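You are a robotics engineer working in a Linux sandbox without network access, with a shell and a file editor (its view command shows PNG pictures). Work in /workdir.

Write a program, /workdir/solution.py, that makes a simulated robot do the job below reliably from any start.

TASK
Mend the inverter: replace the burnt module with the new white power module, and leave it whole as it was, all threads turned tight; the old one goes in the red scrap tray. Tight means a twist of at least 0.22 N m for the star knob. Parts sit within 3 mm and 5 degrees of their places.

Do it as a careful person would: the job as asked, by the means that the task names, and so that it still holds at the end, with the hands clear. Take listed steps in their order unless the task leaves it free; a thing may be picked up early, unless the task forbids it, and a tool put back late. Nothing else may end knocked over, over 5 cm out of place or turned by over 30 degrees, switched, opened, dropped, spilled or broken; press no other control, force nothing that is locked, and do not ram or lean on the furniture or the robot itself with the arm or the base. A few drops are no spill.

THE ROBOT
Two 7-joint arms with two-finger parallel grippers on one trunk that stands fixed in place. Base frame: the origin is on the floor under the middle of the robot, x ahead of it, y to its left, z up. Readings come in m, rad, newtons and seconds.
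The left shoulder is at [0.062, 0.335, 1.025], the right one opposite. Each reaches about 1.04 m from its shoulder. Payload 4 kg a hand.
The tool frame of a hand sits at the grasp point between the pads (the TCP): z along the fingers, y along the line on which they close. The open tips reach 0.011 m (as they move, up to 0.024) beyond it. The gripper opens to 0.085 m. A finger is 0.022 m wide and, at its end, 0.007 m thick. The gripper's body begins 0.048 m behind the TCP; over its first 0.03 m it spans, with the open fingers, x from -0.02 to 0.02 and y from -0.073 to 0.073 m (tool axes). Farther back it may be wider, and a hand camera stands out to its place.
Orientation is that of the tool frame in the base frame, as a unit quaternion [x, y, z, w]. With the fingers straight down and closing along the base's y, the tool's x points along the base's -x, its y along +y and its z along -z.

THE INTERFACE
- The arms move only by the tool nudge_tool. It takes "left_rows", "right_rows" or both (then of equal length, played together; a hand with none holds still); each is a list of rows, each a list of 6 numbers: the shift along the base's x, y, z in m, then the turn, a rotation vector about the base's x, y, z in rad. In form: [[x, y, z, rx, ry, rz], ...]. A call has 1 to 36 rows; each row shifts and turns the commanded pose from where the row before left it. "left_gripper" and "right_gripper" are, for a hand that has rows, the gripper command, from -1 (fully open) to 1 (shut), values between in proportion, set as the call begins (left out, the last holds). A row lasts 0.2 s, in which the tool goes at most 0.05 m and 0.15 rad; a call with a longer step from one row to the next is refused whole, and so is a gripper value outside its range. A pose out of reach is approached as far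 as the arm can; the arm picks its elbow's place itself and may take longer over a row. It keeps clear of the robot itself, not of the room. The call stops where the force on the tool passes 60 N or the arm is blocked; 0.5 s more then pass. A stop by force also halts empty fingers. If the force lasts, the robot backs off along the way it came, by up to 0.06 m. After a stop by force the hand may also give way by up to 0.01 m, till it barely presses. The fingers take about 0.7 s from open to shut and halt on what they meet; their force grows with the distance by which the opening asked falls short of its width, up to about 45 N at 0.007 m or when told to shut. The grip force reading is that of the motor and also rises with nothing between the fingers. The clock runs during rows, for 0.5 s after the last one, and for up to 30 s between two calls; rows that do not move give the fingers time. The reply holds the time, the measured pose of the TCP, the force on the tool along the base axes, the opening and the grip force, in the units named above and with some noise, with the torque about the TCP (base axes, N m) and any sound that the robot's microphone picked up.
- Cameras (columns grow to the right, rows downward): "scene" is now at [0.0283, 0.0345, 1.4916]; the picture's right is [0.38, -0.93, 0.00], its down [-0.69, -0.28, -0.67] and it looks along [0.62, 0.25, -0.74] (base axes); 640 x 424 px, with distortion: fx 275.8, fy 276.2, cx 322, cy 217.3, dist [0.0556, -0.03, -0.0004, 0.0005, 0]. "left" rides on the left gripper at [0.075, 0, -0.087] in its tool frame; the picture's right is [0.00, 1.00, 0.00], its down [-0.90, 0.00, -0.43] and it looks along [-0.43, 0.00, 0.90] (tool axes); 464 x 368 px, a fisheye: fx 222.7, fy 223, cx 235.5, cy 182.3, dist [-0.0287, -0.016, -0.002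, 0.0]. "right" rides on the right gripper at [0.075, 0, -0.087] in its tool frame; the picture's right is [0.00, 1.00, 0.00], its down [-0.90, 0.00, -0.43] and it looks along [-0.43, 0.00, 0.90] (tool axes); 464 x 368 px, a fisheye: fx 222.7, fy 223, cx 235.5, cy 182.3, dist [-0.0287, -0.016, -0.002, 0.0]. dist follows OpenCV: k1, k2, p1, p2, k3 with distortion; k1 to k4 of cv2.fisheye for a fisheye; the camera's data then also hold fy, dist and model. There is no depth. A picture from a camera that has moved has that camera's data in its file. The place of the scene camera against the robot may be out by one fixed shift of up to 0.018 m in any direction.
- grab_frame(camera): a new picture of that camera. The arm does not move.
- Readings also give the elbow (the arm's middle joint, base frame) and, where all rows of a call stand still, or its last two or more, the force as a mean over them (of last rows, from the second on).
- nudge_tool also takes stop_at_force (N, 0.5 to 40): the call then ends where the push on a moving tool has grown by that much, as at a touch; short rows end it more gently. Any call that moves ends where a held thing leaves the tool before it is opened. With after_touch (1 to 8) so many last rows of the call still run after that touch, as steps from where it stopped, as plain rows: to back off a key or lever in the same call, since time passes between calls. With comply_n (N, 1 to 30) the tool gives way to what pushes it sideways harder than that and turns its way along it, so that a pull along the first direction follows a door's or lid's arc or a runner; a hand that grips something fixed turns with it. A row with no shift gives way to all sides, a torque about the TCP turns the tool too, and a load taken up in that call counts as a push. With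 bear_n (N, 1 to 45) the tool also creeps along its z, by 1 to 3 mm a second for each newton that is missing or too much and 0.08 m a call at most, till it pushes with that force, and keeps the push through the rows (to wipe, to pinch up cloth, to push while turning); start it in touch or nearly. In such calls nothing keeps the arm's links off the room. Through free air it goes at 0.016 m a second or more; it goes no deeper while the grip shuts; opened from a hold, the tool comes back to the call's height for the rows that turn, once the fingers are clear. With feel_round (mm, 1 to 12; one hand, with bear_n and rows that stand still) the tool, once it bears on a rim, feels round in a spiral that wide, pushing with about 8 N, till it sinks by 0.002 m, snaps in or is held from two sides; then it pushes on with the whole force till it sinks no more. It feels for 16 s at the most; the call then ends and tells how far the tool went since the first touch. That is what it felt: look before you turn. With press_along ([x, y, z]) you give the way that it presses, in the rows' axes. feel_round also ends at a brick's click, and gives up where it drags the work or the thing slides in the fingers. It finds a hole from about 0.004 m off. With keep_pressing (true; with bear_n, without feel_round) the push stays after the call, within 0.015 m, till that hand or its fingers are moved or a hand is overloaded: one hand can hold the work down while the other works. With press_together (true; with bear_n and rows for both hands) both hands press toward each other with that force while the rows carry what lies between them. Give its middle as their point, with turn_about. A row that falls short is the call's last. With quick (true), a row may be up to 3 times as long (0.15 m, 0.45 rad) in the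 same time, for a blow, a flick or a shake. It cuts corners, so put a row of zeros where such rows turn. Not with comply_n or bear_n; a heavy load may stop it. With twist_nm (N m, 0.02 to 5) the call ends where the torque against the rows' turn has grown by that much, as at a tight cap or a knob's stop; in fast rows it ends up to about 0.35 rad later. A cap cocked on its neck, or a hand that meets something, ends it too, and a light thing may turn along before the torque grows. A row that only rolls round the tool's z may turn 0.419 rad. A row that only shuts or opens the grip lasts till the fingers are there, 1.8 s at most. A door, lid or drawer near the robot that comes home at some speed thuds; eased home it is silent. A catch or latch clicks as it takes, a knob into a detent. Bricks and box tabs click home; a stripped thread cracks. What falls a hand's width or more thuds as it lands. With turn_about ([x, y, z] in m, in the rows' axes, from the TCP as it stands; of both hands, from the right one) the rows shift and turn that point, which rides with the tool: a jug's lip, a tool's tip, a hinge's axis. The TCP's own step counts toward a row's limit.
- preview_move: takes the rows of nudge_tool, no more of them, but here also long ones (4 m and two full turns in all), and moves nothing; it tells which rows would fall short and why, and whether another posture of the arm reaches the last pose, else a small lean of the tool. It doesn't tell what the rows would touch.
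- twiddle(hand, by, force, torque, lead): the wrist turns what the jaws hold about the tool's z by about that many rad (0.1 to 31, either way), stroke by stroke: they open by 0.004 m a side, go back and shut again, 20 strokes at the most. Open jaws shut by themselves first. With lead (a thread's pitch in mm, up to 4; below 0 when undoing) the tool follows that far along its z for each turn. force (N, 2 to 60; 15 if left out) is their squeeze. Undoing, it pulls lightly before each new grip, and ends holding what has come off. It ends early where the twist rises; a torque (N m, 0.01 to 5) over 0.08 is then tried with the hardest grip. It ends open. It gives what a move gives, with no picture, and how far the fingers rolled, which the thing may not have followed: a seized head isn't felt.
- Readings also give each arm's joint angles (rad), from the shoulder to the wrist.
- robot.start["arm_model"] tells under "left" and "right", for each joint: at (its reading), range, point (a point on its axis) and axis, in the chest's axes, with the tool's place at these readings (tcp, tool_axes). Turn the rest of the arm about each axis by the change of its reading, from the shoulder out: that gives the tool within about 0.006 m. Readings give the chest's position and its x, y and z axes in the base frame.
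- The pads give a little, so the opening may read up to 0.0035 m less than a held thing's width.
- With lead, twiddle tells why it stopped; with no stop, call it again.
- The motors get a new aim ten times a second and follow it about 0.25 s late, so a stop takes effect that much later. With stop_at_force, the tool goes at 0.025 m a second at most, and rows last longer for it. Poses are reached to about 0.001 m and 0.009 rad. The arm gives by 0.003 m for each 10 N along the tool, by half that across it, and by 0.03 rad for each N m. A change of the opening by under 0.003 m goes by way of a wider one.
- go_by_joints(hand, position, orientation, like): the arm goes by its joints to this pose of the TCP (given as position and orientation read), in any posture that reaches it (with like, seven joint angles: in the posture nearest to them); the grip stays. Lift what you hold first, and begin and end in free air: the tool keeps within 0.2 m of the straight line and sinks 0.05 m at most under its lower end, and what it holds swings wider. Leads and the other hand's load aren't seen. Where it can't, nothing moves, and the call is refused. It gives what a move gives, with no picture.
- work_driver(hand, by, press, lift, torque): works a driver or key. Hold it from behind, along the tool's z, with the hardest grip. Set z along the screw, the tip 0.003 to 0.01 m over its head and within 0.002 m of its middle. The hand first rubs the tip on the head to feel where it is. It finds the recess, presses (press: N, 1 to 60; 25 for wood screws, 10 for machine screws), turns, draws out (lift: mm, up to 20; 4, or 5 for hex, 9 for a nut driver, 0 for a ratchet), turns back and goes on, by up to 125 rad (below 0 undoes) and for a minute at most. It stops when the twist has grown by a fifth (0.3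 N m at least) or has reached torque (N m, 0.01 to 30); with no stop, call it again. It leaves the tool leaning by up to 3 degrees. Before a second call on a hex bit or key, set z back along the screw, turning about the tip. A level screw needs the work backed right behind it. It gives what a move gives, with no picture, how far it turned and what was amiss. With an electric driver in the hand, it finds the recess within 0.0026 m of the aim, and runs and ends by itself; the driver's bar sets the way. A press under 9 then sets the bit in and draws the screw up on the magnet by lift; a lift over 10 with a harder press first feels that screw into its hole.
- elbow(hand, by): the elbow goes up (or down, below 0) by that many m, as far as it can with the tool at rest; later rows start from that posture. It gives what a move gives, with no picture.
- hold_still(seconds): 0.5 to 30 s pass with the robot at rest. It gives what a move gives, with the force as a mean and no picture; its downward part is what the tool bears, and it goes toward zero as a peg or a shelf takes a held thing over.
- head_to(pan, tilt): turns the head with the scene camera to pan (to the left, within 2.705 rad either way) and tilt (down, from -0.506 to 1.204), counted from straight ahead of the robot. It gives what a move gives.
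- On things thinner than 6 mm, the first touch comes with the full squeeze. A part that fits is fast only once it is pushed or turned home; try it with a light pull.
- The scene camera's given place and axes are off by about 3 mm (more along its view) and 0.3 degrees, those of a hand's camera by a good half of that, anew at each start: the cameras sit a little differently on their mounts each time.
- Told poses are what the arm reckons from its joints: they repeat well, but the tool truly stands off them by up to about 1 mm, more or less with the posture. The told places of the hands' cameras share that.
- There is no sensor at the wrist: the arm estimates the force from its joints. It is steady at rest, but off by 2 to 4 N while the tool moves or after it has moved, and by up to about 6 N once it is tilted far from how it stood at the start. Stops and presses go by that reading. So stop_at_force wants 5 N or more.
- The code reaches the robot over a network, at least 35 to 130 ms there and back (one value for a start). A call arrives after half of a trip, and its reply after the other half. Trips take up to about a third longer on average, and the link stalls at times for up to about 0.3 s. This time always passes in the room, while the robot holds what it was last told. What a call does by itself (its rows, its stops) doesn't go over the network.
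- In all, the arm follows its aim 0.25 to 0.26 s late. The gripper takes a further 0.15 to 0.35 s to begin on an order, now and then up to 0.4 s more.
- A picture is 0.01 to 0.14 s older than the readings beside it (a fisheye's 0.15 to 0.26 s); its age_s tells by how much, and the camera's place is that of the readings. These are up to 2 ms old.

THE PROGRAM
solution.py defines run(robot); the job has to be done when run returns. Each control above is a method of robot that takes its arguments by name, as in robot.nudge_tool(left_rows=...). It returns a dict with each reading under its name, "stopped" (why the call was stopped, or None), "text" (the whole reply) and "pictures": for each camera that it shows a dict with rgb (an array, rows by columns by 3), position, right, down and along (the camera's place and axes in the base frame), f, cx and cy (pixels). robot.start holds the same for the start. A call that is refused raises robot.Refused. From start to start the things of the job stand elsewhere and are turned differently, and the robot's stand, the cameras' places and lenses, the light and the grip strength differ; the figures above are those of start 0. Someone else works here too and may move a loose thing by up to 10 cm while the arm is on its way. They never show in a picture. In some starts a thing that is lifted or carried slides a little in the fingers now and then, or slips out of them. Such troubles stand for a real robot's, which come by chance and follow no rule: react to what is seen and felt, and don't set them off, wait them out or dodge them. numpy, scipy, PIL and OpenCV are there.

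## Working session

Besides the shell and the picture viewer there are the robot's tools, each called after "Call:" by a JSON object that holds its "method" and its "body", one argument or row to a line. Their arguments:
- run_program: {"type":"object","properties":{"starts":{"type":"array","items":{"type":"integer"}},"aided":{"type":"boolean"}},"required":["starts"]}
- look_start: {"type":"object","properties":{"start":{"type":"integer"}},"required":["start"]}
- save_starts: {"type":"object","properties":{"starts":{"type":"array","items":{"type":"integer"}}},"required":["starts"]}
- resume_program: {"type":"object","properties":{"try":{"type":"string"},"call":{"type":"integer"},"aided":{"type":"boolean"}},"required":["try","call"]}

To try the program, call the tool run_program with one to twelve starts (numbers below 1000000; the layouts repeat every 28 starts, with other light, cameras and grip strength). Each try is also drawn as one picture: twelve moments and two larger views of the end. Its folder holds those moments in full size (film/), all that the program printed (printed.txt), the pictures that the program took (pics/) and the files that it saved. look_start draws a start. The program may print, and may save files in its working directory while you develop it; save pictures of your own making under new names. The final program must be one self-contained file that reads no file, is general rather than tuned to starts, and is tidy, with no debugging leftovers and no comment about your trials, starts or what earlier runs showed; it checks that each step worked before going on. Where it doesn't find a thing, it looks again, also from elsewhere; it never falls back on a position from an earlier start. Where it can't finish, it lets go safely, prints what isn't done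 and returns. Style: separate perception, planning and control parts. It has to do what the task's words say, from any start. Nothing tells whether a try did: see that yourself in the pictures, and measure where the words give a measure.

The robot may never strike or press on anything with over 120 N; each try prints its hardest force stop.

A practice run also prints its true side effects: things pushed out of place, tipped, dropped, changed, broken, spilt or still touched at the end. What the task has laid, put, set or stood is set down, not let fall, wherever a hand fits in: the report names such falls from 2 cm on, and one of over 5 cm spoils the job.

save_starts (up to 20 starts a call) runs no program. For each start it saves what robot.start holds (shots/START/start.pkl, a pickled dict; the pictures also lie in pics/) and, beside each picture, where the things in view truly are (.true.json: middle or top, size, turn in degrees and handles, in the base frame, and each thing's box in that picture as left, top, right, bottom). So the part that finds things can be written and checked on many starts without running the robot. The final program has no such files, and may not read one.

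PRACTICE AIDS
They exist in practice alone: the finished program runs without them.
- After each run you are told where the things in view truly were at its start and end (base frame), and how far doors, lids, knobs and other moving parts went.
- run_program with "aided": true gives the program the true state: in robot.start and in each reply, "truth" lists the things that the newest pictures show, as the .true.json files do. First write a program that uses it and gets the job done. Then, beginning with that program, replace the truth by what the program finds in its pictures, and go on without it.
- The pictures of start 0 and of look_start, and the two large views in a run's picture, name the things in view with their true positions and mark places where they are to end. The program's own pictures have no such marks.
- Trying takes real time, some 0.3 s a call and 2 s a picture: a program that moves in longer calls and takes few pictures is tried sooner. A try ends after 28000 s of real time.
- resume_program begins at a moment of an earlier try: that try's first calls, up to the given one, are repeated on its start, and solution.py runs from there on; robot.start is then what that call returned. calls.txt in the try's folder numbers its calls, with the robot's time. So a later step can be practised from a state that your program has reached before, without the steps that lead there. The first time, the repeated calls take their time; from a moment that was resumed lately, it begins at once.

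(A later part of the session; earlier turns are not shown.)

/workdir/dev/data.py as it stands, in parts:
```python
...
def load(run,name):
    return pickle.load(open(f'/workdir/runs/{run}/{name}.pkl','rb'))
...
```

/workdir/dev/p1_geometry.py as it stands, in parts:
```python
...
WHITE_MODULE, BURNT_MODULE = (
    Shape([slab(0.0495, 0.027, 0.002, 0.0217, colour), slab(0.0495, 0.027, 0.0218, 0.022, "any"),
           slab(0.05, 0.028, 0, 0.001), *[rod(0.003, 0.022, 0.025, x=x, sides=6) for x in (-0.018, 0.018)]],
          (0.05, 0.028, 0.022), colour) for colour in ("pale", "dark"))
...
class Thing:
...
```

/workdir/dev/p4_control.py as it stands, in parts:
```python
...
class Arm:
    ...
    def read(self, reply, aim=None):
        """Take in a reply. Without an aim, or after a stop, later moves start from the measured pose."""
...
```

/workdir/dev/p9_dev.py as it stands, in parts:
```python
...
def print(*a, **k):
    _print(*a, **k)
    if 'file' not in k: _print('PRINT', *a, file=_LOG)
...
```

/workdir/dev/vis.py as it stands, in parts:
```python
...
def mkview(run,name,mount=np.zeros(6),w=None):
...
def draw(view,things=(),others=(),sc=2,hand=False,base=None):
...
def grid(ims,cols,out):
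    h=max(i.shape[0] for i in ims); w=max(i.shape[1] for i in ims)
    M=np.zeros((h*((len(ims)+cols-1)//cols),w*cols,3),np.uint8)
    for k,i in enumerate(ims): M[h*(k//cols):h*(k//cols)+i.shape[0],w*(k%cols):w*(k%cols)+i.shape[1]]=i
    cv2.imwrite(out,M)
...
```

```bash
cd /workdir && for s in 0 2; do echo "#### $s"; awk '/== do fit_new_module/{f=1} f' runs/015_start$s/log.txt | cut -c1-330 | grep -v PIC | head -70; done
```

```text
#### 0
== do fit_new_module
== close_on new module
83 t355 nudge_tool left_rows=1x sum [0. 0. 0.] 0.0 left_gripper=-1.0 -> [680.4 159.2 804.4] yaw -147.4 tilt 0.0 w 0.0848 F [1.1, 0.8, -1.2] Tz -0.08 j7 -0.77  
84 t358 nudge_tool left_rows=12x sum [-161.1  167.4   20.3] -63.7 -> [519.8 327.  825.1] yaw 148.8 tilt 0.1 w 0.0848 F [1.2, -1.5, -0.7] Tz 0.11 j7 0.403  
      fit_pose new module [521.7 326.9 738.9] yaw 58.9 tilt 0.0 moved [0.8 0.3 0.  0.  0.  0.2] vis 1.00 conf 0.98 ref 0.00 
86 t360 nudge_tool left_rows=1x sum [0. 0. 0.] 0.0 left_gripper=-0.55 -> [519.8 327.  824.8] yaw 148.9 tilt 0.1 w 0.0661 F [1.6, -1.0, -0.6] Tz -0.02 j7 0.403  
87 t362 nudge_tool left_rows=5x sum [  1.4   0.1 -20.1] 0.1 -> [520.9 327.1 804.7] yaw 148.9 tilt 0.0 w 0.0661 F [0.4, -1.2, 1.4] Tz 0.07 j7 0.398  
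88 t362 nudge_tool left_rows=1x sum [ 0.5 -0.1  0.1] 0.0 -> [521.1 327.  805. ] yaw 148.9 tilt 0.1 w 0.0661 F [0.3, -1.4, 1.3] Tz 0.08 j7 0.398  
89 t363 nudge_tool left_rows=1x sum [ 0.3 -0.1 -0. ] 0.0 -> [521.8 326.3 805.3] yaw 148.9 tilt 0.1 w 0.0661 F [0.1, -1.1, 1.3] Tz 0.05 j7 0.396  
90 t364 nudge_tool left_rows=1x sum [-0.1  0.3 -0.2] 0.0 -> [521.6 326.3 805.1] yaw 148.9 tilt 0.1 w 0.0661 F [0.1, -1.4, 1.5] Tz 0.08 j7 0.396  
91 t365 nudge_tool left_rows=1x sum [ 0.   0.3 -0.1] 0.0 -> [522.3 327.4 805.2] yaw 148.8 tilt 0.6 w 0.0661 F [0.3, -0.9, 1.3] Tz -0.08 j7 0.412  
92 t367 nudge_tool left_rows=8x sum [  0.    0.  -35.3] 0.0 stop_at_force=10 -> [522.  327.8 768.9] yaw 148.9 tilt 0.7 w 0.0661 F [0.1, -1.1, 1.9] Tz 0.05 j7 0.401  
93 t369 nudge_tool left_rows=1x sum [0. 0. 0.] 0.0 left_gripper=1 -> [522.3 327.9 769.5] yaw 148.9 tilt 0.6 w 0.05 F [0.0, -1.0, 0.9] Tz -0.06 j7 0.4  
94 t370 nudge_tool left_rows=5x sum [ 0.  0. 20.] 0.0 stop_at_force=20 -> [521.8 327.  790. ] yaw 148.9 tilt 0.6 w 0.05 F [1.9, -1.6, -0.4] Tz 0.04 j7 0.405  
== fit_in
      fit_pose new module [521.4 326.2 760.3] yaw 58.7 tilt 1.4 moved [-0.2 -0.6  0.9  7.6 23.1 -4.9] vis 0.73 conf 0.96 ref 0.00 
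      check_load = True [ 0.1  0.6 29.7] yaw -89.8 tilt 1.4
96 t376 nudge_tool left_rows=23x sum [142.8   6.1  94.5] 121.0 -> [664.3 333.5 883.6] yaw -90.2 tilt 0.3 w 0.05 F [-0.1, -2.6, 0.8] Tz -0.02 j7 -1.384  
      fit_pose heat sink [664.8 333.9 738.9] yaw -90.0 tilt 0.0 moved [-0.1  0.4 -0.  -0.   0.  -0.7] vis 0.51 conf 1.00 ref 0.00 
      fit_pose new module [664.9 335.6 857.4] yaw 179.8 tilt 1.2 moved [-0.1  2.   3.5  5.6 -0.6  3.7] vis 0.73 conf 0.56 ref 0.02 
      check_load = False [ 2.1  0.5 26.2] yaw -90.0 tilt 1.1
PRINT fit new module: it has shifted in the hand; trying again
== recover
== park
98 t380 nudge_tool left_rows=16x sum [  9.6 257.3 -93.7] -0.1 -> [674.2 591.2 790.5] yaw -90.2 tilt 1.2 w 0.05 F [0.1, -2.1, 0.4] Tz -0.03 j7 -1.025  
99 t382 nudge_tool left_rows=8x sum [  0.    0.  -37.4] 0.0 stop_at_force=7.0 -> [675.2 591.5 770.2] yaw -90.2 tilt 1.2 w 0.05 F [-1.3, -1.2, 2.1] Tz -0.1 j7 -1.023 stopped in row 7 (left hand): the force on the tool changed by as much as was asked; the commanded pose now lies on the row's line, as far along as the tool got ["st
100 t383 nudge_tool left_rows=4x sum [  0.    0.  -17.1] 0.0 stop_at_force=7.0 -> [674.9 591.1 770.1] yaw -90.2 tilt 1.2 w 0.05 F [-0.2, -1.2, 2.0] Tz 0.11 j7 -1.018 stopped in row 3 (left hand): the force on the tool changed by as much as was asked; the commanded pose now lies on the row's line, as far along as the tool got ["s
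      set_down = 0.0050451616824220835 
101 t384 nudge_tool left_rows=1x sum [0. 0. 0.] 0.0 left_gripper=-0.55 -> [674.1 591.2 770.2] yaw -90.2 tilt 1.0 w 0.0661 F [0.6, -0.2, -0.2] Tz -0.05 j7 -1.019  
102 t386 nudge_tool left_rows=7x sum [ 0.  0. 30.] 0.0 -> [674.4 591.2 799.7] yaw -90.2 tilt 1.0 w 0.0661 F [-1.0, -0.1, 0.2] Tz 0.13 j7 -1.026  
== close_on new module
103 t387 nudge_tool left_rows=1x sum [0. 0. 0.] 0.0 left_gripper=-1.0 -> [674.5 591.1 799.5] yaw -90.2 tilt 1.0 w 0.0848 F [-1.3, 0.2, 0.2] Tz 0.07 j7 -1.026  
104 t389 nudge_tool left_rows=5x sum [ 0.8  2.6 24.8] -0.0 -> [674.1 593.8 824.3] yaw -90.2 tilt 0.2 w 0.0848 F [1.4, -1.5, -0.1] Tz -0.06 j7 -1.025  
      fit_pose new module [675.2 590.  738.9] yaw 179.5 tilt 0.0 moved [-0.5 -3.7  0.  -0.  -0.  -4.8] vis 1.00 conf 0.98 ref 0.00 
106 t391 nudge_tool left_rows=1x sum [0. 0. 0.] 0.0 left_gripper=-0.55 -> [674.2 593.8 824.3] yaw -90.2 tilt 0.2 w 0.0661 F [1.2, -1.7, 0.0] Tz -0.01 j7 -1.025  
107 t393 nudge_tool left_rows=4x sum [  0.3  -3.8 -19.7] -0.3 -> [675.  589.9 804.3] yaw -90.2 tilt 0.2 w 0.0661 F [1.1, -2.1, 0.4] Tz 0.08 j7 -1.026  
108 t395 nudge_tool left_rows=7x sum [  0.    0.  -34.4] 0.0 stop_at_force=10 -> [675.7 589.7 770.4] yaw -90.2 tilt 0.2 w 0.0661 F [0.5, 0.6, 0.8] Tz -0.04 j7 -1.019  
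109 t396 nudge_tool left_rows=1x sum [0. 0. 0.] 0.0 left_gripper=1 -> [675.8 589.7 770.5] yaw -90.2 tilt 0.2 w 0.05 F [0.7, -0.3, 1.1] Tz -0.02 j7 -1.021  
110 t398 nudge_tool left_rows=5x sum [ 0.  0. 20.] 0.0 stop_at_force=20 -> [674.9 590.2 790.8] yaw -90.2 tilt 0.2 w 0.05 F [-0.6, -0.7, -2.5] Tz -0.11 j7 -1.023  
== fit_in
      fit_pose new module [674.8 591.4 761.1] yaw 179.8 tilt 0.8 moved [ -0.1   0.9   2.  -13.   -3.2   4.9] vis 0.73 conf 1.00 ref 0.00 
      check_load = True [ 1.2 -0.1 29.7] yaw -90.0 tilt 0.8
112 t402 nudge_tool left_rows=16x sum [ -10.3 -256.    93.6] 0.3 -> [665.4 334.1 884.1] yaw -90.2 tilt 0.2 w 0.05 F [2.0, 0.1, 0.7] Tz 0.05 j7 -1.391  
      fit_pose heat sink [665.1 334.2 738.9] yaw -90.0 tilt 0.0 moved [ 0.3  0.2 -0.  -0.   0.   0.8] vis 0.45 conf 1.00 ref 0.00 
      fit_pose new module [664.7 337.4 856.8] yaw 180.0 tilt 1.0 moved [-0.5  2.1  2.4 -4.1 -2.2  2.8] vis 0.75 conf 0.53 ref 0.00 
      check_load = False [ 3.3 -0.6 27.3] yaw -90.1 tilt 1.1
PRINT fit new module: it has shifted in the hand; trying again
== recover
== park
114 t406 nudge_tool left_rows=16x sum [ 10.6 255.6 -92.9] -0.1 -> [676.4 590.1 791.2] yaw -90.0 tilt 0.9 w 0.05 F [-0.3, -1.2, 1.0] Tz -0.1 j7 -1.04  
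115 t408 nudge_tool left_rows=8x sum [  0.    0.  -37.1] 0.0 stop_at_force=7.0 -> [677.  590.7 770.8] yaw -90.0 tilt 0.9 w 0.05 F [-0.4, 0.1, 1.7] Tz 0.11 j7 -1.037 stopped in row 7 (left hand): the force on the tool changed by as much as was asked; the commanded pose now lies on the row's line, as far along as the tool got ["st
116 t409 nudge_tool left_rows=4x sum [  0.    0.  -16.7] 0.0 stop_at_force=7.0 -> [677.1 590.9 770.8] yaw -90.0 tilt 0.9 w 0.05 F [-0.6, -1.0, 1.4] Tz -0.06 j7 -1.037 stopped in row 3 (left hand): the force on the tool changed by as much as was asked; the commanded pose now lies on the row's line, as far along as the tool got ["
      set_down = 0.004710370400597297 
117 t410 nudge_tool left_rows=1x sum [0. 0. 0.] 0.0 left_gripper=-0.55 -> [675.9 590.4 771. ] yaw -90.0 tilt 0.9 w 0.0661 F [-0.2, -1.4, 0.1] Tz 0.06 j7 -1.037  
118 t412 nudge_tool left_rows=7x sum [ 0.  0. 30.] 0.0 -> [676.3 590.3 800.9] yaw -90.0 tilt 0.9 w 0.0661 F [0.3, -1.6, -0.7] Tz 0.01 j7 -1.042  
== close_on new module
119 t414 nudge_tool left_rows=1x sum [0. 0. 0.] 0.0 left_gripper=-1.0 -> [676.3 590.3 801. ] yaw -90.0 tilt 0.9 w 0.0848 F [0.1, -1.5, -0.5] Tz -0.01 j7 -1.042  
120 t416 nudge_tool left_rows=5x sum [-0.7  3.7 24.1] 0.1 -> [675.3 593.2 824.6] yaw -90.0 tilt 0.5 w 0.0848 F [1.5, 0.2, -0.2] Tz 0.03 j7 -1.04  
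      fit_pose new module [675.7 590.7 738.9] yaw -179.6 tilt 0.0 moved [-0.6 -3.9  0.  -0.   0.   4.2] vis 1.00 conf 1.00 ref 0.00 
122 t417 nudge_tool left_rows=1x sum [0. 0. 0.] 0.0 left_gripper=-0.55 -> [674.9 593.8 824.6] yaw -90.0 tilt 0.5 w 0.0661 F [1.4, -0.6, 0.4] Tz -0.09 j7 -1.038  
123 t419 nudge_tool left_rows=4x sum [ -0.1  -3.2 -19.8] 0.3 -> [675.4 590.7 804.9] yaw -89.9 tilt 0.2 w 0.0661 F [1.0, -0.8, 0.7] Tz 0.02 j7 -1.033  
124 t421 nudge_tool left_rows=7x sum [  0.   0. -35.] 0.0 stop_at_force=10 -> [675.3 590.6 769.7] yaw -89.9 tilt 0.4 w 0.0661 F [0.9, -0.7, 2.5] Tz 0.16 j7 -1.028  
125 t422 nudge_tool left_rows=1x sum [0. 0. 0.] 0.0 left_gripper=1 -> [675.2 590.1 770.7] yaw -90.0 tilt 0.1 w 0.05 F [0.2, -0.8, 3.4] Tz 0.0 j7 -1.025  
126 t424 nudge_tool left_rows=5x sum [ 0.  0. 20.] 0.0 stop_at_force=20 -> [675.  590.5 790.4] yaw -89.9 tilt 0.1 w 0.05 F [-1.3, -1.2, -0.4] Tz 0.05 j7 -1.028  
== fit_in
      fit_pose new module [675.  592.2 760.2] yaw -179.7 tilt 1.3 moved [ -0.1   1.1   1.7 -20.1  -9.1  -2.7] vis 0.73 conf 0.98 ref 0.00 
      check_load = True [ 1.8 -0.1 30.2] yaw -90.2 tilt 1.2
128 t428 nudge_tool left_rows=16x sum [ -10.5 -256.5   93.9] -0.2 -> [664.8 333.7 884.5] yaw -90.0 tilt 0.1 w 0.05 F [0.8, 1.2, 0.4] Tz -0.03 j7 -1.398  
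      fit_pose heat sink [665.  334.1 738.9] yaw -89.9 tilt 0.0 moved [-0.  -0.1 -0.  -0.   0.   1.4] vis 0.45 conf 0.99 ref 0.00 
      fit_pose new module [664.9 336.1 855.2] yaw -179.7 tilt 2.4 moved [  0.1   0.7   0.9 -18.9  -4.3   0.9] vis 0.76 conf 0.37 ref 0.02 
#### 2
== do fit_new_module
== close_on new module
86 t354 nudge_tool left_rows=1x sum [0. 0. 0.] 0.0 left_gripper=-1.0 -> [721.3 105.7 803.5] yaw -89.7 tilt 0.3 w 0.0851 F [-0.1, -0.9, -0.8] Tz -0.11 j7 -1.794  
87 t357 nudge_tool left_rows=9x sum [ 47.4 132.4  21.4] 31.7 -> [768.3 238.2 825.1] yaw -58.2 tilt 0.2 w 0.0851 F [0.4, -0.5, 0.1] Tz -0.04 j7 -2.169  
      fit_pose new module [769.4 237.5 738.7] yaw 31.9 tilt 0.0 moved [ 0.1 -0.1  0.  -0.  -0.  -0.8] vis 1.00 conf 0.91 ref 0.00 
89 t359 nudge_tool left_rows=1x sum [0. 0. 0.] 0.0 left_gripper=-0.55 -> [768.3 238.1 825.2] yaw -58.2 tilt 0.2 w 0.0659 F [0.8, 0.5, 0.3] Tz -0.03 j7 -2.168  
90 t361 nudge_tool left_rows=5x sum [  0.6  -0.4 -20.2] 0.0 -> [769.4 237.6 804. ] yaw -58.2 tilt 0.2 w 0.0659 F [0.0, -0.3, 2.6] Tz -0.1 j7 -2.164  
91 t363 nudge_tool left_rows=7x sum [  0.    0.  -34.2] 0.0 stop_at_force=10 -> [769.  237.9 770.3] yaw -58.2 tilt 0.2 w 0.0659 F [0.2, 1.2, 0.7] Tz -0.14 j7 -2.154  
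92 t364 nudge_tool left_rows=1x sum [0. 0. 0.] 0.0 left_gripper=1 -> [769.  238.  770.4] yaw -57.8 tilt 0.2 w 0.05 F [0.0, 1.1, 0.1] Tz -0.11 j7 -2.159  
93 t366 nudge_tool left_rows=5x sum [ 0.  0. 20.] 0.0 stop_at_force=20 -> [769.2 238.1 790.5] yaw -57.8 tilt 0.2 w 0.05 F [0.3, -0.3, -1.9] Tz -0.01 j7 -2.166  
== fit_in
      fit_pose new module [768.3 238.7 761.2] yaw 32.2 tilt 1.9 moved [ -1.2   1.1   2.4 -30.6 -11.6   4.2] vis 0.73 conf 0.84 ref 0.00 
      check_load = True [ 1.  -0.4 29.3] yaw 90.0 tilt 1.7
95 t369 nudge_tool left_rows=12x sum [-104.9   46.1   93.5] -31.9 -> [664.1 283.7 883.7] yaw -89.9 tilt 0.2 w 0.05 F [0.7, -0.3, -0.7] Tz -0.03 j7 -1.496  
      fit_pose heat sink [664.7 283.7 738.7] yaw -90.0 tilt 0.0 moved [ 0.1  0.   0.  -0.  -0.   1. ] vis 0.52 conf 0.97 ref 0.00 
      fit_pose new module [663.9 285.  855.1] yaw -0.2 tilt 1.7 moved [ 0.2  0.3  0.7  3.1 -8.2 -5.1] vis 0.73 conf 0.50 ref 0.00 
      check_load = False [ 1.3 -0.2 28.6] yaw 90.3 tilt 1.5
PRINT fit new module: it has shifted in the hand; trying again
== recover
== park
97 t373 nudge_tool left_rows=14x sum [ -84.4 -166.6  -91.4] 0.1 -> [579.4 117.2 792.5] yaw -89.8 tilt 1.5 w 0.05 F [0.3, 0.7, 0.9] Tz -0.12 j7 -1.782  
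98 t375 nudge_tool left_rows=8x sum [  0.    0.  -37.3] 0.0 stop_at_force=7.0 -> [579.6 117.1 770.7] yaw -89.8 tilt 1.5 w 0.05 F [-0.3, 1.1, 2.0] Tz 0.1 j7 -1.775 stopped in row 6 (left hand): the force on the tool changed by as much as was asked; the commanded pose now lies on the row's line, as far along as the tool got ["stop
99 t376 nudge_tool left_rows=4x sum [  0.    0.  -15.5] 0.0 stop_at_force=7.0 -> [580.  116.8 770.6] yaw -89.8 tilt 1.5 w 0.05 F [-0.4, 0.9, 2.6] Tz -0.07 j7 -1.775 stopped in row 3 (left hand): the force on the tool changed by as much as was asked; the commanded pose now lies on the row's line, as far along as the tool got ["st
      set_down = 0.003356253443588586 
100 t377 nudge_tool left_rows=1x sum [0. 0. 0.] 0.0 left_gripper=-0.55 -> [580.  116.8 770.6] yaw -89.8 tilt 1.5 w 0.0659 F [0.2, 1.6, 2.3] Tz -0.1 j7 -1.775  
101 t379 nudge_tool left_rows=7x sum [ 0.  0. 30.] 0.0 -> [579.7 117.  801.1] yaw -89.8 tilt 1.5 w 0.0659 F [1.1, 0.3, -1.0] Tz 0.07 j7 -1.782  
== close_on new module
102 t380 nudge_tool left_rows=1x sum [0. 0. 0.] 0.0 left_gripper=-1.0 -> [579.7 117.  800.1] yaw -89.8 tilt 1.5 w 0.0851 F [0.8, 0.2, 0.1] Tz 0.06 j7 -1.782  
103 t382 nudge_tool left_rows=5x sum [-0.3  2.1 24.2] -0.3 -> [579.7 119.5 824.9] yaw -89.8 tilt 0.2 w 0.0851 F [0.4, 1.3, 1.5] Tz 0.05 j7 -1.761  
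      fit_pose new module [579.8 117.  738.7] yaw 0.4 tilt 0.0 moved [ 0.1 -1.9  0.  -0.  -0.   9.7] vis 1.00 conf 1.00 ref 0.00 
105 t384 nudge_tool left_rows=1x sum [0. 0. 0.] 0.0 left_gripper=-0.55 -> [579.7 119.5 824.8] yaw -89.8 tilt 0.3 w 0.0659 F [0.4, 1.4, 1.7] Tz -0.01 j7 -1.761  
106 t386 nudge_tool left_rows=5x sum [  0.1  -2.2 -20.1] 0.4 -> [579.5 117.4 804.6] yaw -89.8 tilt 0.3 w 0.0659 F [-0.1, 0.6, 2.6] Tz -0.14 j7 -1.758  
107 t387 nudge_tool left_rows=1x sum [ 0.2 -0.2  0.1] 0.1 -> [579.6 116.8 805. ] yaw -89.4 tilt 0.3 w 0.0659 F [0.0, 0.9, 0.3] Tz -0.07 j7 -1.768  
108 t389 nudge_tool left_rows=8x sum [  0.    0.  -35.2] 0.0 stop_at_force=10 -> [580.  116.9 769.2] yaw -89.4 tilt 0.3 w 0.0659 F [0.0, -0.4, 2.4] Tz 0.01 j7 -1.756  
109 t391 nudge_tool left_rows=1x sum [0. 0. 0.] 0.0 left_gripper=1 -> [579.8 117.1 769.6] yaw -89.4 tilt 0.4 w 0.05 F [-0.4, 0.8, 2.5] Tz -0.06 j7 -1.754  
110 t392 nudge_tool left_rows=5x sum [ 0.  0. 20.] 0.0 stop_at_force=20 -> [579.6 117.  790.3] yaw -89.4 tilt 0.4 w 0.05 F [-0.5, 1.1, -0.8] Tz 0.04 j7 -1.761  
== fit_in
      fit_pose new module [579.4 118.2 761.7] yaw 0.5 tilt 1.7 moved [ -0.4   1.3   2.3 -29.1   0.3   2.3] vis 0.73 conf 0.92 ref 0.00 
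      check_load = True [ 1.2 -0.3 28.6] yaw 90.1 tilt 1.9
112 t396 nudge_tool left_rows=14x sum [ 84.9 166.8  94.1] -0.4 -> [664.2 283.7 883.3] yaw -90.1 tilt 0.3 w 0.05 F [-0.4, 2.2, -1.4] Tz -0.16 j7 -1.487  
      fit_pose heat sink [664.8 283.8 738.7] yaw -90.5 tilt 0.0 moved [  0.1   0.1   0.   -0.    0.  -10. ] vis 0.52 conf 0.98 ref 0.00 
      fit_pose new module [664.9 287.1 856.8] yaw -0.2 tilt 0.8 moved [ 0.9  2.2  2.1 16.5 -5.1 -0.4] vis 0.76 conf 0.54 ref 0.02 
      check_load = False [ 3.4  0.6 26.5] yaw 90.1 tilt 0.9
PRINT fit new module: it has shifted in the hand; trying again
== recover
== park
114 t400 nudge_tool left_rows=14x sum [ -85.4 -163.3  -93.4] -0.1 -> [578.3 120.8 790. ] yaw -90.0 tilt 1.0 w 0.05 F [0.7, -0.3, 1.4] Tz -0.11 j7 -1.752  
115 t402 nudge_tool left_rows=8x sum [  0.    0.  -36.9] 0.0 stop_at_force=7.0 -> [578.8 120.3 769.8] yaw -90.0 tilt 1.0 w 0.05 F [-0.5, 1.5, 2.5] Tz -0.14 j7 -1.745 stopped in row 6 (left hand): the force on the tool changed by as much as was asked; the commanded pose now lies on the row's line, as far along as the tool got ["s
116 t403 nudge_tool left_rows=4x sum [  0.    0.  -16.7] 0.0 stop_at_force=7.0 -> [579.6 120.1 769.5] yaw -90.0 tilt 0.9 w 0.05 F [0.2, 0.1, 1.2] Tz -0.01 j7 -1.744 stopped in row 3 (left hand): the force on the tool changed by as much as was asked; the commanded pose now lies on the row's line, as far along as the tool got ["st
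      set_down = 0.004367667545033371 
117 t404 nudge_tool left_rows=1x sum [0. 0. 0.] 0.0 left_gripper=-0.55 -> [579.6 120.1 769.5] yaw -90.0 tilt 0.9 w 0.0659 F [-0.6, 1.3, 0.8] Tz -0.02 j7 -1.744  
118 t406 nudge_tool left_rows=7x sum [ 0.  0. 30.] 0.0 -> [579.  120.6 799.6] yaw -90.0 tilt 0.9 w 0.0659 F [-0.7, -0.9, -1.1] Tz -0.23 j7 -1.752  
== close_on new module
119 t408 nudge_tool left_rows=1x sum [0. 0. 0.] 0.0 left_gripper=-1.0 -> [579.1 120.6 799.6] yaw -90.0 tilt 0.9 w 0.0851 F [-0.7, -1.1, -0.5] Tz -0.29 j7 -1.752  
120 t410 nudge_tool left_rows=5x sum [ 0.6  3.8 25.3] -0.1 -> [579.9 123.9 824.9] yaw -90.0 tilt 0.2 w 0.0851 F [0.6, 0.6, -0.7] Tz -0.02 j7 -1.745  
      fit_pose new module [579.4 120.3 738.7] yaw -0.1 tilt 0.0 moved [-0.8 -3.5  0.  -0.   0.   1. ] vis 1.00 conf 0.98 ref 0.00 
122 t412 nudge_tool left_rows=1x sum [0. 0. 0.] 0.0 left_gripper=-0.55 -> [579.8 123.9 824.6] yaw -90.0 tilt 0.4 w 0.0659 F [1.2, 0.5, -0.7] Tz -0.06 j7 -1.745  
123 t414 nudge_tool left_rows=5x sum [ -0.6  -3.5 -20.1] -0.0 -> [578.8 120.6 804.9] yaw -90.0 tilt 0.4 w 0.0659 F [1.2, -0.9, 1.3] Tz -0.09 j7 -1.744  
124 t414 nudge_tool left_rows=1x sum [ 0.4 -0.2 -0.1] -0.0 -> [579.7 120.7 804.7] yaw -90.0 tilt 0.3 w 0.0659 F [-0.3, -1.1, 0.5] Tz -0.06 j7 -1.737  
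125 t415 nudge_tool left_rows=1x sum [-0.2 -0.2  0. ] -0.0 -> [579.7 120.8 804.5] yaw -90.0 tilt 0.3 w 0.0659 F [0.0, -1.4, 0.9] Tz -0.04 j7 -1.735  
126 t416 nudge_tool left_rows=1x sum [-0.2 -0.3  0.2] -0.0 -> [578.7 120.5 805. ] yaw -90.0 tilt 0.5 w 0.0659 F [-0.1, 0.2, 0.0] Tz 0.02 j7 -1.745  
127 t417 nudge_tool left_rows=1x sum [ 0.4 -0.1 -0.1] -0.0 -> [579.5 119.1 804.6] yaw -90.3 tilt 0.2 w 0.0659 F [0.2, 0.7, -0.5] Tz 0.04 j7 -1.735  
128 t419 nudge_tool left_rows=7x sum [  0.    0.  -34.8] 0.0 stop_at_force=10 -> [579.3 119.6 769.2] yaw -90.3 tilt 0.0 w 0.0659 F [1.7, -1.0, 1.7] Tz -0.08 j7 -1.721  
129 t420 nudge_tool left_rows=1x sum [0. 0. 0.] 0.0 left_gripper=1 -> [579.2 119.6 769.5] yaw -90.3 tilt 0.0 w 0.05 F [1.3, -1.1, 1.1] Tz -0.08 j7 -1.721  
130 t422 nudge_tool left_rows=5x sum [ 0.  0. 20.] 0.0 stop_at_force=20 -> [579.  120.  789.9] yaw -90.3 tilt 0.0 w 0.05 F [1.0, 1.0, -1.6] Tz -0.04 j7 -1.728  
== fit_in
      fit_pose new module [578.7 121.8 761. ] yaw -0.3 tilt 1.7 moved [ -0.3   1.1   2.  -30.1   1.   -4.5] vis 0.73 conf 0.96 ref 0.00 
      check_load = True [ 1.8 -0.3 28.9] yaw 90.0 tilt 1.7
132 t426 nudge_tool left_rows=14x sum [ 85.1 164.1  93.7] -0.3 -> [664.5 283.7 883.1] yaw -90.3 tilt 0.0 w 0.05 F [2.3, 0.3, -0.9] Tz -0.14 j7 -1.475  
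      fit_pose heat sink [664.2 283.7 738.7] yaw -90.1 tilt 0.0 moved [-0.5 -0.1  0.   0.   0.   8.2] vis 0.55 conf 0.93 ref 0.06 
```

```bash
cd /workdir && for s in 0 2 7 11 26; do echo "#### $s"; grep -n -B9 -A1 "did not go home" runs/015_start$s/log.txt | cut -c1-300 | head -24; done
```

```text
#### 0
260-164 t485 nudge_tool left_rows=1x sum [0.2 0.2 0.1] -0.1 -> [664.6 294.6 830. ] yaw -89.5 tilt 0.8 w 0.05 F [0.3, 0.0, 0.0] Tz 0.02 j7 -1.475  
261-165 t486 nudge_tool left_rows=1x sum [0.3 0.2 0.1] -0.1 -> [665.7 295.1 829.7] yaw -90.0 tilt 0.9 w 0.05 F [0.1, 0.0, 0.8] Tz -0.01 j7 -1.466  
262-166 t487 nudge_tool left_rows=1x sum [-0.4 -0.1  0.3] 0.1 -> [665.6 295.1 830.3] yaw -90.0 tilt 0.9 w 0.05 F [0.1, 0.3, 0.2] Tz 0.09 j7 -1.466  
263-167 t488 nudge_tool left_rows=7x sum [  0.    0.  -33.2] 0.0 stop_at_force=7.0 -> [665.1 296.5 817.1] yaw -89.8 tilt 0.9 w 0.05 F [-0.5, -0.7, 2.6] Tz 0.11 j7 -1.461 stopped in row 5 (left hand): the force on the tool changed by as much as was asked; the commanded pose now lies on the row's line
264-168 t490 nudge_tool left_rows=4x sum [  0.   0. -20.] 0.0 stop_at_force=7.0 -> [665.9 296.5 812.9] yaw -89.8 tilt 1.1 w 0.05 F [1.3, 0.3, 2.7] Tz 0.01 j7 -1.461 stopped in row 4 (left hand): the force on the tool changed by as much as was asked; the commanded pose now lies on the row's line, as 
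265-169 t491 nudge_tool left_rows=4x sum [  0.    0.  -15.8] 0.0 stop_at_force=7.0 -> [665.9 296.5 812.9] yaw -89.8 tilt 1.0 w 0.05 F [1.9, 0.5, 2.4] Tz 0.01 j7 -1.461 stopped in row 3 (left hand): the force on the tool changed by as much as was asked; the commanded pose now lies on the row's line, 
266-      set_down = 0.0037557661560879696 
267-170 t508 nudge_tool left_rows=3x sum [0. 0. 0.] 0.0 bear_n=8 feel_round=4 -> [659.5 295.8 812.6] yaw -91.5 tilt 0.3 w 0.05 F [1.9, -3.3, 7.0] Tz -0.02 j7 -1.424  ['the left tool went since the first touch: [-0.0062, -0.0008, -0.0001]']
268-171 t510 nudge_tool left_rows=5x sum [ 0.  0. 20.] 0.0 -> [657.6 299.5 827.3] yaw -91.5 tilt 0.3 w 0.05 F [-0.1, -0.6, -2.2] Tz -0.12 j7 -1.422  
269:PRINT fit new module: it did not go home; trying again
270-== recover
#### 2
203-      fit_pose heat sink [664.2 283.7 738.7] yaw -90.1 tilt 0.0 moved [-0.5 -0.1  0.   0.   0.   8.2] vis 0.55 conf 0.93 ref 0.06 
204-      fit_pose new module [664.2 286.2 855. ] yaw -0.3 tilt 1.6 moved [ 0.   0.7  0.8  2.1 -3.3  1.2] vis 0.76 conf 0.58 ref 0.00 
205-      check_load = True [ 2.5 -0.3 28.1] yaw 89.9 tilt 1.6
206-134 t428 nudge_tool left_rows=7x sum [ -0.1 -39.3 -52.7] 0.3 -> [664.3 244.7 830.4] yaw -90.3 tilt 1.6 w 0.05 F [0.5, 1.2, -0.1] Tz -0.02 j7 -1.546  
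207-135 t430 nudge_tool left_rows=7x sum [  0.    0.  -32.7] 0.0 stop_at_force=7.0 -> [664.8 245.6 812.7] yaw -90.2 tilt 1.7 w 0.05 F [0.2, 2.3, 1.9] Tz -0.07 j7 -1.543 stopped in row 6 (left hand): the force on the tool changed by as much as was asked; the commanded pose now lies on the row's line,
208-136 t431 nudge_tool left_rows=4x sum [  0.   0. -15.] 0.0 stop_at_force=7.0 -> [664.8 245.5 812.7] yaw -90.2 tilt 1.8 w 0.05 F [-0.5, 2.7, 2.0] Tz 0.01 j7 -1.543 stopped in row 3 (left hand): the force on the tool changed by as much as was asked; the commanded pose now lies on the row's line, as
209-      set_down = 0.003009819248402601 
210-137 t448 nudge_tool left_rows=3x sum [0. 0. 0.] 0.0 bear_n=8 feel_round=4 -> [657.9 244.9 812.6] yaw -93.6 tilt 0.9 w 0.05 F [2.2, -1.0, 9.0] Tz 0.04 j7 -1.478  ['the left tool went since the first touch: [-0.007, -0.0007, -0.0002]']
211-138 t450 nudge_tool left_rows=5x sum [ 0.  0. 20.] 0.0 -> [655.4 247.8 827.4] yaw -93.6 tilt 1.4 w 0.05 F [-0.6, 0.0, -2.1] Tz -0.25 j7 -1.484  
212:PRINT fit new module: it did not go home; trying again
213-== recover
--
265-      fit_pose heat sink [658.9 282.2 738.7] yaw -93.5 tilt 0.0 moved [0.  0.  0.  0.  0.  0.5] vis 0.51 conf 0.99 ref 0.00 
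266-      fit_pose new module [657.7 286.  856.8] yaw -3.8 tilt 0.8 moved [-0.5  1.8  2.2 14.2 -2.8 -3.9] vis 0.75 conf 0.59 ref 0.00 
267-      check_load = True [ 3.3 -1.3 26.5] yaw 90.1 tilt 0.6
268-171 t502 nudge_tool left_rows=7x sum [ -1.1 -39.8 -54.3] 0.2 -> [658.1 242.7 828.7] yaw -93.5 tilt 0.5 w 0.05 F [1.2, 0.7, 0.7] Tz -0.12 j7 -1.47  
269-172 t504 nudge_tool left_rows=7x sum [  0.    0.  -32.5] 0.0 stop_at_force=7.0 -> [657.7 242.6 819.1] yaw -93.5 tilt 0.5 w 0.05 F [0.8, 0.7, 1.1] Tz 0.02 j7 -1.466 stopped in row 5 (left hand): the force on the tool changed by as much as was asked; the commanded pose now lies on the row's line, 
270-173 t505 nudge_tool left_rows=5x sum [  0.    0.  -22.9] 0.0 stop_at_force=7.0 -> [658.1 242.6 819.1] yaw -93.5 tilt 0.5 w 0.05 F [0.5, 0.3, 1.0] Tz 0.06 j7 -1.466 stopped in row 3 (left hand): the force on the tool changed by as much as was asked; the commanded pose now lies on the row's line, 
271-      set_down = 0.010935602533289512 
272-174 t511 nudge_tool left_rows=3x sum [0. 0. 0.] 0.0 bear_n=8 feel_round=4 -> [656.8 245.4 812.2] yaw -93.5 tilt 0.5 w 0.05 F [1.4, 0.9, 2.5] Tz 0.05 j7 -1.459 stopped in row 3 (left hand): it sank and bears again, or is held from two sides; the commanded pose is now the measured one ['the left t
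273-175 t512 nudge_tool left_rows=5x sum [ 0.  0. 20.] 0.0 -> [657.4 245.6 832.9] yaw -93.5 tilt 0.5 w 0.05 F [0.8, -0.3, -0.6] Tz -0.11 j7 -1.464  
274:PRINT fit new module: it did not go home; trying again
275-== recover
#### 7
151-      check_load = True [ 2.9 -0.5 27.1] yaw 90.5 tilt 0.4
152-100 t383 nudge_tool left_rows=7x sum [  0.9 -38.8 -53.8] 0.6 -> [666.7 295.  831.1] yaw -89.4 tilt 0.3 w 0.0502 F [-0.5, 0.2, -1.3] Tz -0.02 j7 -1.447  
153-101 t383 nudge_tool left_rows=1x sum [ 0.3 -0.1  0. ] -0.2 -> [666.7 295.1 831. ] yaw -89.4 tilt 0.4 w 0.0502 F [-0.6, 0.1, -1.3] Tz 0.04 j7 -1.447  
154-102 t384 nudge_tool left_rows=1x sum [ 0.3 -0.1  0.1] -0.2 -> [667.4 295.  830.9] yaw -89.8 tilt 0.4 w 0.0502 F [-0.6, 0.0, -0.3] Tz 0.0 j7 -1.44  
155-103 t386 nudge_tool left_rows=7x sum [  0.    0.  -32.7] 0.0 stop_at_force=7.0 -> [668.7 295.  821.3] yaw -89.8 tilt 0.5 w 0.0502 F [-1.3, 0.6, 0.5] Tz -0.06 j7 -1.438 stopped in row 5 (left hand): the force on the tool changed by as much as was asked; the commanded pose now lies on the row's li
156-104 t387 nudge_tool left_rows=5x sum [  0.    0.  -23.1] 0.0 stop_at_force=7.0 -> [668.6 294.9 821.3] yaw -89.8 tilt 0.5 w 0.0502 F [-1.0, 0.8, 0.9] Tz 0.03 j7 -1.438 stopped in row 3 (left hand): the force on the tool changed by as much as was asked; the commanded pose now lies on the row's lin
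157-      set_down = 0.011143272662407777 
158-105 t392 nudge_tool left_rows=3x sum [0. 0. 0.] 0.0 bear_n=8 feel_round=4 -> [666.  299.  813.9] yaw -89.7 tilt 0.1 w 0.0502 F [-1.0, 0.0, 1.2] Tz -0.02 j7 -1.422 stopped in row 3 (left hand): it sank and bears again, or is held from two sides; the commanded pose is now the measured one ['the le
159-106 t394 nudge_tool left_rows=5x sum [ 0.  0. 20.] 0.0 -> [666.3 299.2 833.9] yaw -89.7 tilt 0.1 w 0.0502 F [-0.6, 0.4, -0.3] Tz 0.07 j7 -1.429  
160:PRINT fit new module: it did not go home; trying again
161-== recover
#### 11
200-      fit_pose heat sink [664.7 335.1 739.8] yaw -90.1 tilt 0.0 moved [-0.1  0.2  0.   0.   0.   0.1] vis 0.45 conf 0.99 ref 0.00 
201-      fit_pose new module [663.7 338.2 857.4] yaw -0.0 tilt 0.3 moved [-0.6  1.6  2.1 -3.3  1.4  1.6] vis 0.75 conf 0.53 ref 0.00 
202-      check_load = True [ 3.2 -1.3 27.7] yaw 90.0 tilt 0.4
203-131 t431 nudge_tool left_rows=7x sum [  1.1 -39.  -53.4] -0.0 -> [666. 296. 831.] yaw -90.0 tilt 0.7 w 0.0499 F [-0.8, 1.6, -1.7] Tz 0.02 j7 -1.436  
204-132 t432 nudge_tool left_rows=7x sum [  0.    0.  -32.5] 0.0 stop_at_force=7.0 -> [666.5 296.9 819.9] yaw -89.9 tilt 0.4 w 0.0499 F [-2.3, 0.8, -1.1] Tz 0.13 j7 -1.433 stopped in row 5 (left hand): the force on the tool changed by as much as was asked; the commanded pose now lies on the row's li
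205-133 t434 nudge_tool left_rows=5x sum [  0.    0.  -21.4] 0.0 stop_at_force=7.0 -> [666.4 296.9 819.9] yaw -89.9 tilt 0.4 w 0.0499 F [-1.3, 1.4, -0.8] Tz 0.11 j7 -1.433 stopped in row 3 (left hand): the force on the tool changed by as much as was asked; the commanded pose now lies on the row's li
206-      set_down = 0.009386540046262826 
207-134 t438 nudge_tool left_rows=3x sum [0. 0. 0.] 0.0 bear_n=8 feel_round=4 -> [664.9 298.  814.4] yaw -90.4 tilt 0.3 w 0.0499 F [0.1, 2.7, 0.4] Tz 0.06 j7 -1.424 stopped in row 3 (left hand): it sank and bears again, or is held from two sides; the commanded pose is now the measured one ['the left
208-135 t439 nudge_tool left_rows=5x sum [ 0.  0. 20.] 0.0 -> [665.  297.8 834.5] yaw -90.4 tilt 0.2 w 0.0499 F [-0.5, 1.7, -1.6] Tz -0.38 j7 -1.429  
209:PRINT fit new module: it did not go home; trying again
210-== recover
#### 26
144-96 t385 nudge_tool left_rows=7x sum [ -0.7 -37.8 -53.8] 0.4 -> [663.8 245.9 829.6] yaw -89.7 tilt 0.5 w 0.05 F [-0.2, -1.5, 0.3] Tz -0.04 j7 -1.51  
145-97 t386 nudge_tool left_rows=1x sum [ 0.3  0.6 -0.2] -0.1 -> [664.6 247.2 829.6] yaw -89.7 tilt 0.5 w 0.05 F [0.2, -0.9, -1.1] Tz -0.1 j7 -1.508  
146-98 t387 nudge_tool left_rows=1x sum [-0.2 -0.2 -0.2] -0.1 -> [664.5 247.2 829.6] yaw -89.7 tilt 0.5 w 0.05 F [0.3, -0.8, -0.4] Tz -0.1 j7 -1.508  
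147-99 t388 nudge_tool left_rows=7x sum [  0.    0.  -33.3] 0.0 stop_at_force=7.0 -> [664.3 249.  816.1] yaw -89.8 tilt 0.5 w 0.05 F [1.0, 1.9, -2.0] Tz -0.24 j7 -1.501 stopped in row 5 (left hand): the force on the tool changed by as much as was asked; the commanded pose now lies on the row's line,
148-100 t390 nudge_tool left_rows=4x sum [  0.    0.  -19.8] 0.0 stop_at_force=7.0 -> [664.9 248.7 811.9] yaw -89.8 tilt 0.3 w 0.05 F [0.7, 3.1, -0.3] Tz -0.19 j7 -1.501 stopped in row 3 (left hand): the force on the tool changed by as much as was asked; the commanded pose now lies on the row's line
149-101 t391 nudge_tool left_rows=4x sum [  0.    0.  -15.6] 0.0 stop_at_force=7.0 -> [665.  248.7 811.9] yaw -89.9 tilt 0.4 w 0.05 F [-0.1, 3.0, 0.9] Tz -0.22 j7 -1.501 stopped in row 3 (left hand): the force on the tool changed by as much as was asked; the commanded pose now lies on the row's line
150-      set_down = 0.003578702433735814 
151-102 t408 nudge_tool left_rows=3x sum [0. 0. 0.] 0.0 bear_n=8 feel_round=4 -> [660.6 248.2 812.5] yaw -89.1 tilt 0.9 w 0.05 F [11.9, 2.2, 5.5] Tz -0.43 j7 -1.504  ['the left tool went since the first touch: [-0.0044, -0.0005, 0.0005]']
152-103 t410 nudge_tool left_rows=5x sum [ 0.  0. 20.] 0.0 -> [651.8 247.4 825.2] yaw -88.7 tilt 0.3 w 0.05 F [0.4, -0.6, -1.2] Tz -0.15 j7 -1.513  
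153:PRINT fit new module: it did not go home; trying again
154-== recover
```

```bash
cd /workdir && cat dev/data.py; grep -E "^(85|95|97|111) PIC" runs/015_start0/log.txt | cut -c1-900; python3 -c "
import pickle
d=pickle.load(open('runs/015_start0/p095.pkl','rb'))
for t in d['truth']: print(t)
"
```

```text
import pickle,json,numpy as np,cv2,glob
from scipy.spatial.transform import Rotation
np.set_printoptions(precision=4,suppress=True,linewidth=170)
def load(run,name):
    return pickle.load(open(f'/workdir/runs/{run}/{name}.pkl','rb'))
def toolof(st):
    T=np.eye(4); T[:3,:3]=Rotation.from_quat(st['left_orientation']).as_matrix(); T[:3,3]=st['left_position']; return T
85 PIC white [0.665, 0.371] 0.783 y-90.0 t0; white [0.522, 0.328] 0.74 y-31.0 t0; blue [0.545, 0.189] 0.74 y-90.0 t0; star [0.671, 0.509] 0.74 y8.0 t0; orange [0.56, 0.555] 0.74 y-90.0 t0; burnt [0.682, 0.16] 0.744 y-148.0 t0; finned [0.665, 0.335] 0.74 y-90.0 t0; red [0.682, 0.16] 0.74 y-147.0 t0
95 PIC white [0.665, 0.371] 0.783 y-90.0 t0; white [0.522, 0.327] 0.76 y-31.0 t0; blue [0.545, 0.189] 0.74 y-90.0 t0; star [0.671, 0.509] 0.74 y8.0 t0; orange [0.56, 0.555] 0.74 y-90.0 t0; burnt [0.682, 0.16] 0.744 y-148.0 t0; finned [0.665, 0.335] 0.74 y-90.0 t0; red [0.682, 0.16] 0.74 y-147.0 t0
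97 PIC white [0.665, 0.371] 0.783 y-90.0 t0; white [0.664, 0.333] 0.854 y90.0 t0; blue [0.545, 0.189] 0.74 y-90.0 t0; star [0.671, 0.509] 0.74 y8.0 t0; orange [0.56, 0.555] 0.74 y-90.0 t0; burnt [0.682, 0.16] 0.744 y-148.0 t0; finned [0.665, 0.335] 0.74 y-90.0 t0; red [0.682, 0.16] 0.74 y-147.0 t0
111 PIC white [0.665, 0.371] 0.783 y-90.0 t0; white [0.675, 0.591] 0.76 y90.0 t0; blue [0.545, 0.189] 0.74 y-90.0 t0; star [0.671, 0.509] 0.74 y8.0 t0; orange [0.56, 0.555] 0.74 y-90.0 t0; burnt [0.682, 0.16] 0.744 y-148.0 t0; finned [0.665, 0.335] 0.74 y-90.0 t0; red [0.682, 0.16] 0.74 y-147.0 t0
{'name': 'white power module', 'centre': [0.665, 0.371, 0.795], 'size': [0.028, 0.05, 0.025], 'yaw': -90.0, 'tilt': 0, 'foot_top_z': [0.783, 0.808]}
{'name': 'white power module', 'centre': [0.522, 0.327, 0.773], 'size': [0.028, 0.05, 0.025], 'yaw': -31.0, 'tilt': 0, 'foot_top_z': [0.76, 0.785]}
{'name': 'blue clamp bar', 'centre': [0.545, 0.189, 0.745], 'size': [0.104, 0.02, 0.01], 'yaw': -90.0, 'tilt': 0, 'foot_top_z': [0.74, 0.75]}
{'name': 'star knob', 'centre': [0.671, 0.509, 0.751], 'size': [0.035, 0.032, 0.023], 'yaw': 8.0, 'tilt': 0, 'foot_top_z': [0.74, 0.763]}
{'name': 'orange finger guard', 'centre': [0.56, 0.555, 0.772], 'size': [0.168, 0.046, 0.065], 'yaw': -90.0, 'tilt': 0, 'foot_top_z': [0.74, 0.805]}
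{'name': 'burnt module', 'centre': [0.682, 0.16, 0.756], 'size': [0.028, 0.05, 0.025], 'yaw': -148.0, 'tilt': 0, 'foot_top_z': [0.744, 0.769]}
{'name': 'red scrap tray', 'top': [0.682, 0.16, 0.744], 'size': [0.092, 0.082], 'yaw': -147.0}
{'name': 'finned heat sink', 'centre': [0.665, 0.335, 0.783], 'size': [0.17, 0.1, 0.087], 'yaw': -90.0, 'tilt': 0, 'foot_top_z': [0.74, 0.827]}
{'name': 'red scrap tray', 'centre': [0.682, 0.16, 0.751], 'size': [0.1, 0.09, 0.022], 'yaw': -147.0, 'tilt': 0, 'foot_top_z': [0.74, 0.762]}
{'name': 'leaflet', 'centre': [0.871, 0.446, 0.873], 'size': [0.42, 0.193, 0.265], 'yaw': -93.0, 'tilt': 0, 'foot_top_z': [0.74, 1.005]}
{'name': 'grey caddy', 'centre': [0.651, -0.025, 0.753], 'size': [0.196, 0.264, 0.026], 'yaw': -90.0, 'tilt': 0, 'foot_top_z': [0.74, 0.766]}
```

```bash
cd /workdir && cat > /tmp/a.py <<'E'
exec(open('/workdir/dev/vis.py').read())
ims=[]
for run,n in (('015_start0','p095'),('015_start0','p097'),('015_start2','p094'),('015_start2','p096')):
    d=load(run,n); v,d=mkview(run,n,d['mount'])
    name,F=d['load']
    t=Thing(name,WHITE_MODULE,v.tool@F)
    print(F[:3,3], v.opening)
    a=draw(v,[t],sc=4); b=draw(v,[],sc=4)
    ims+= [b[4*130:4*330,4*110:4*360],a[4*130:4*330,4*110:4*360]]
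grid(ims[:4],2,'/tmp/o.png'); grid(ims[4:],2,'/tmp/o2.png')
E
python3 /tmp/a.py
```

```text
[-0.      0.      0.0307] 0.05
[0.0001 0.0006 0.0297] 0.05
[-0.0005  0.      0.0317] 0.05
[ 0.001  -0.0004  0.0293] 0.05
```

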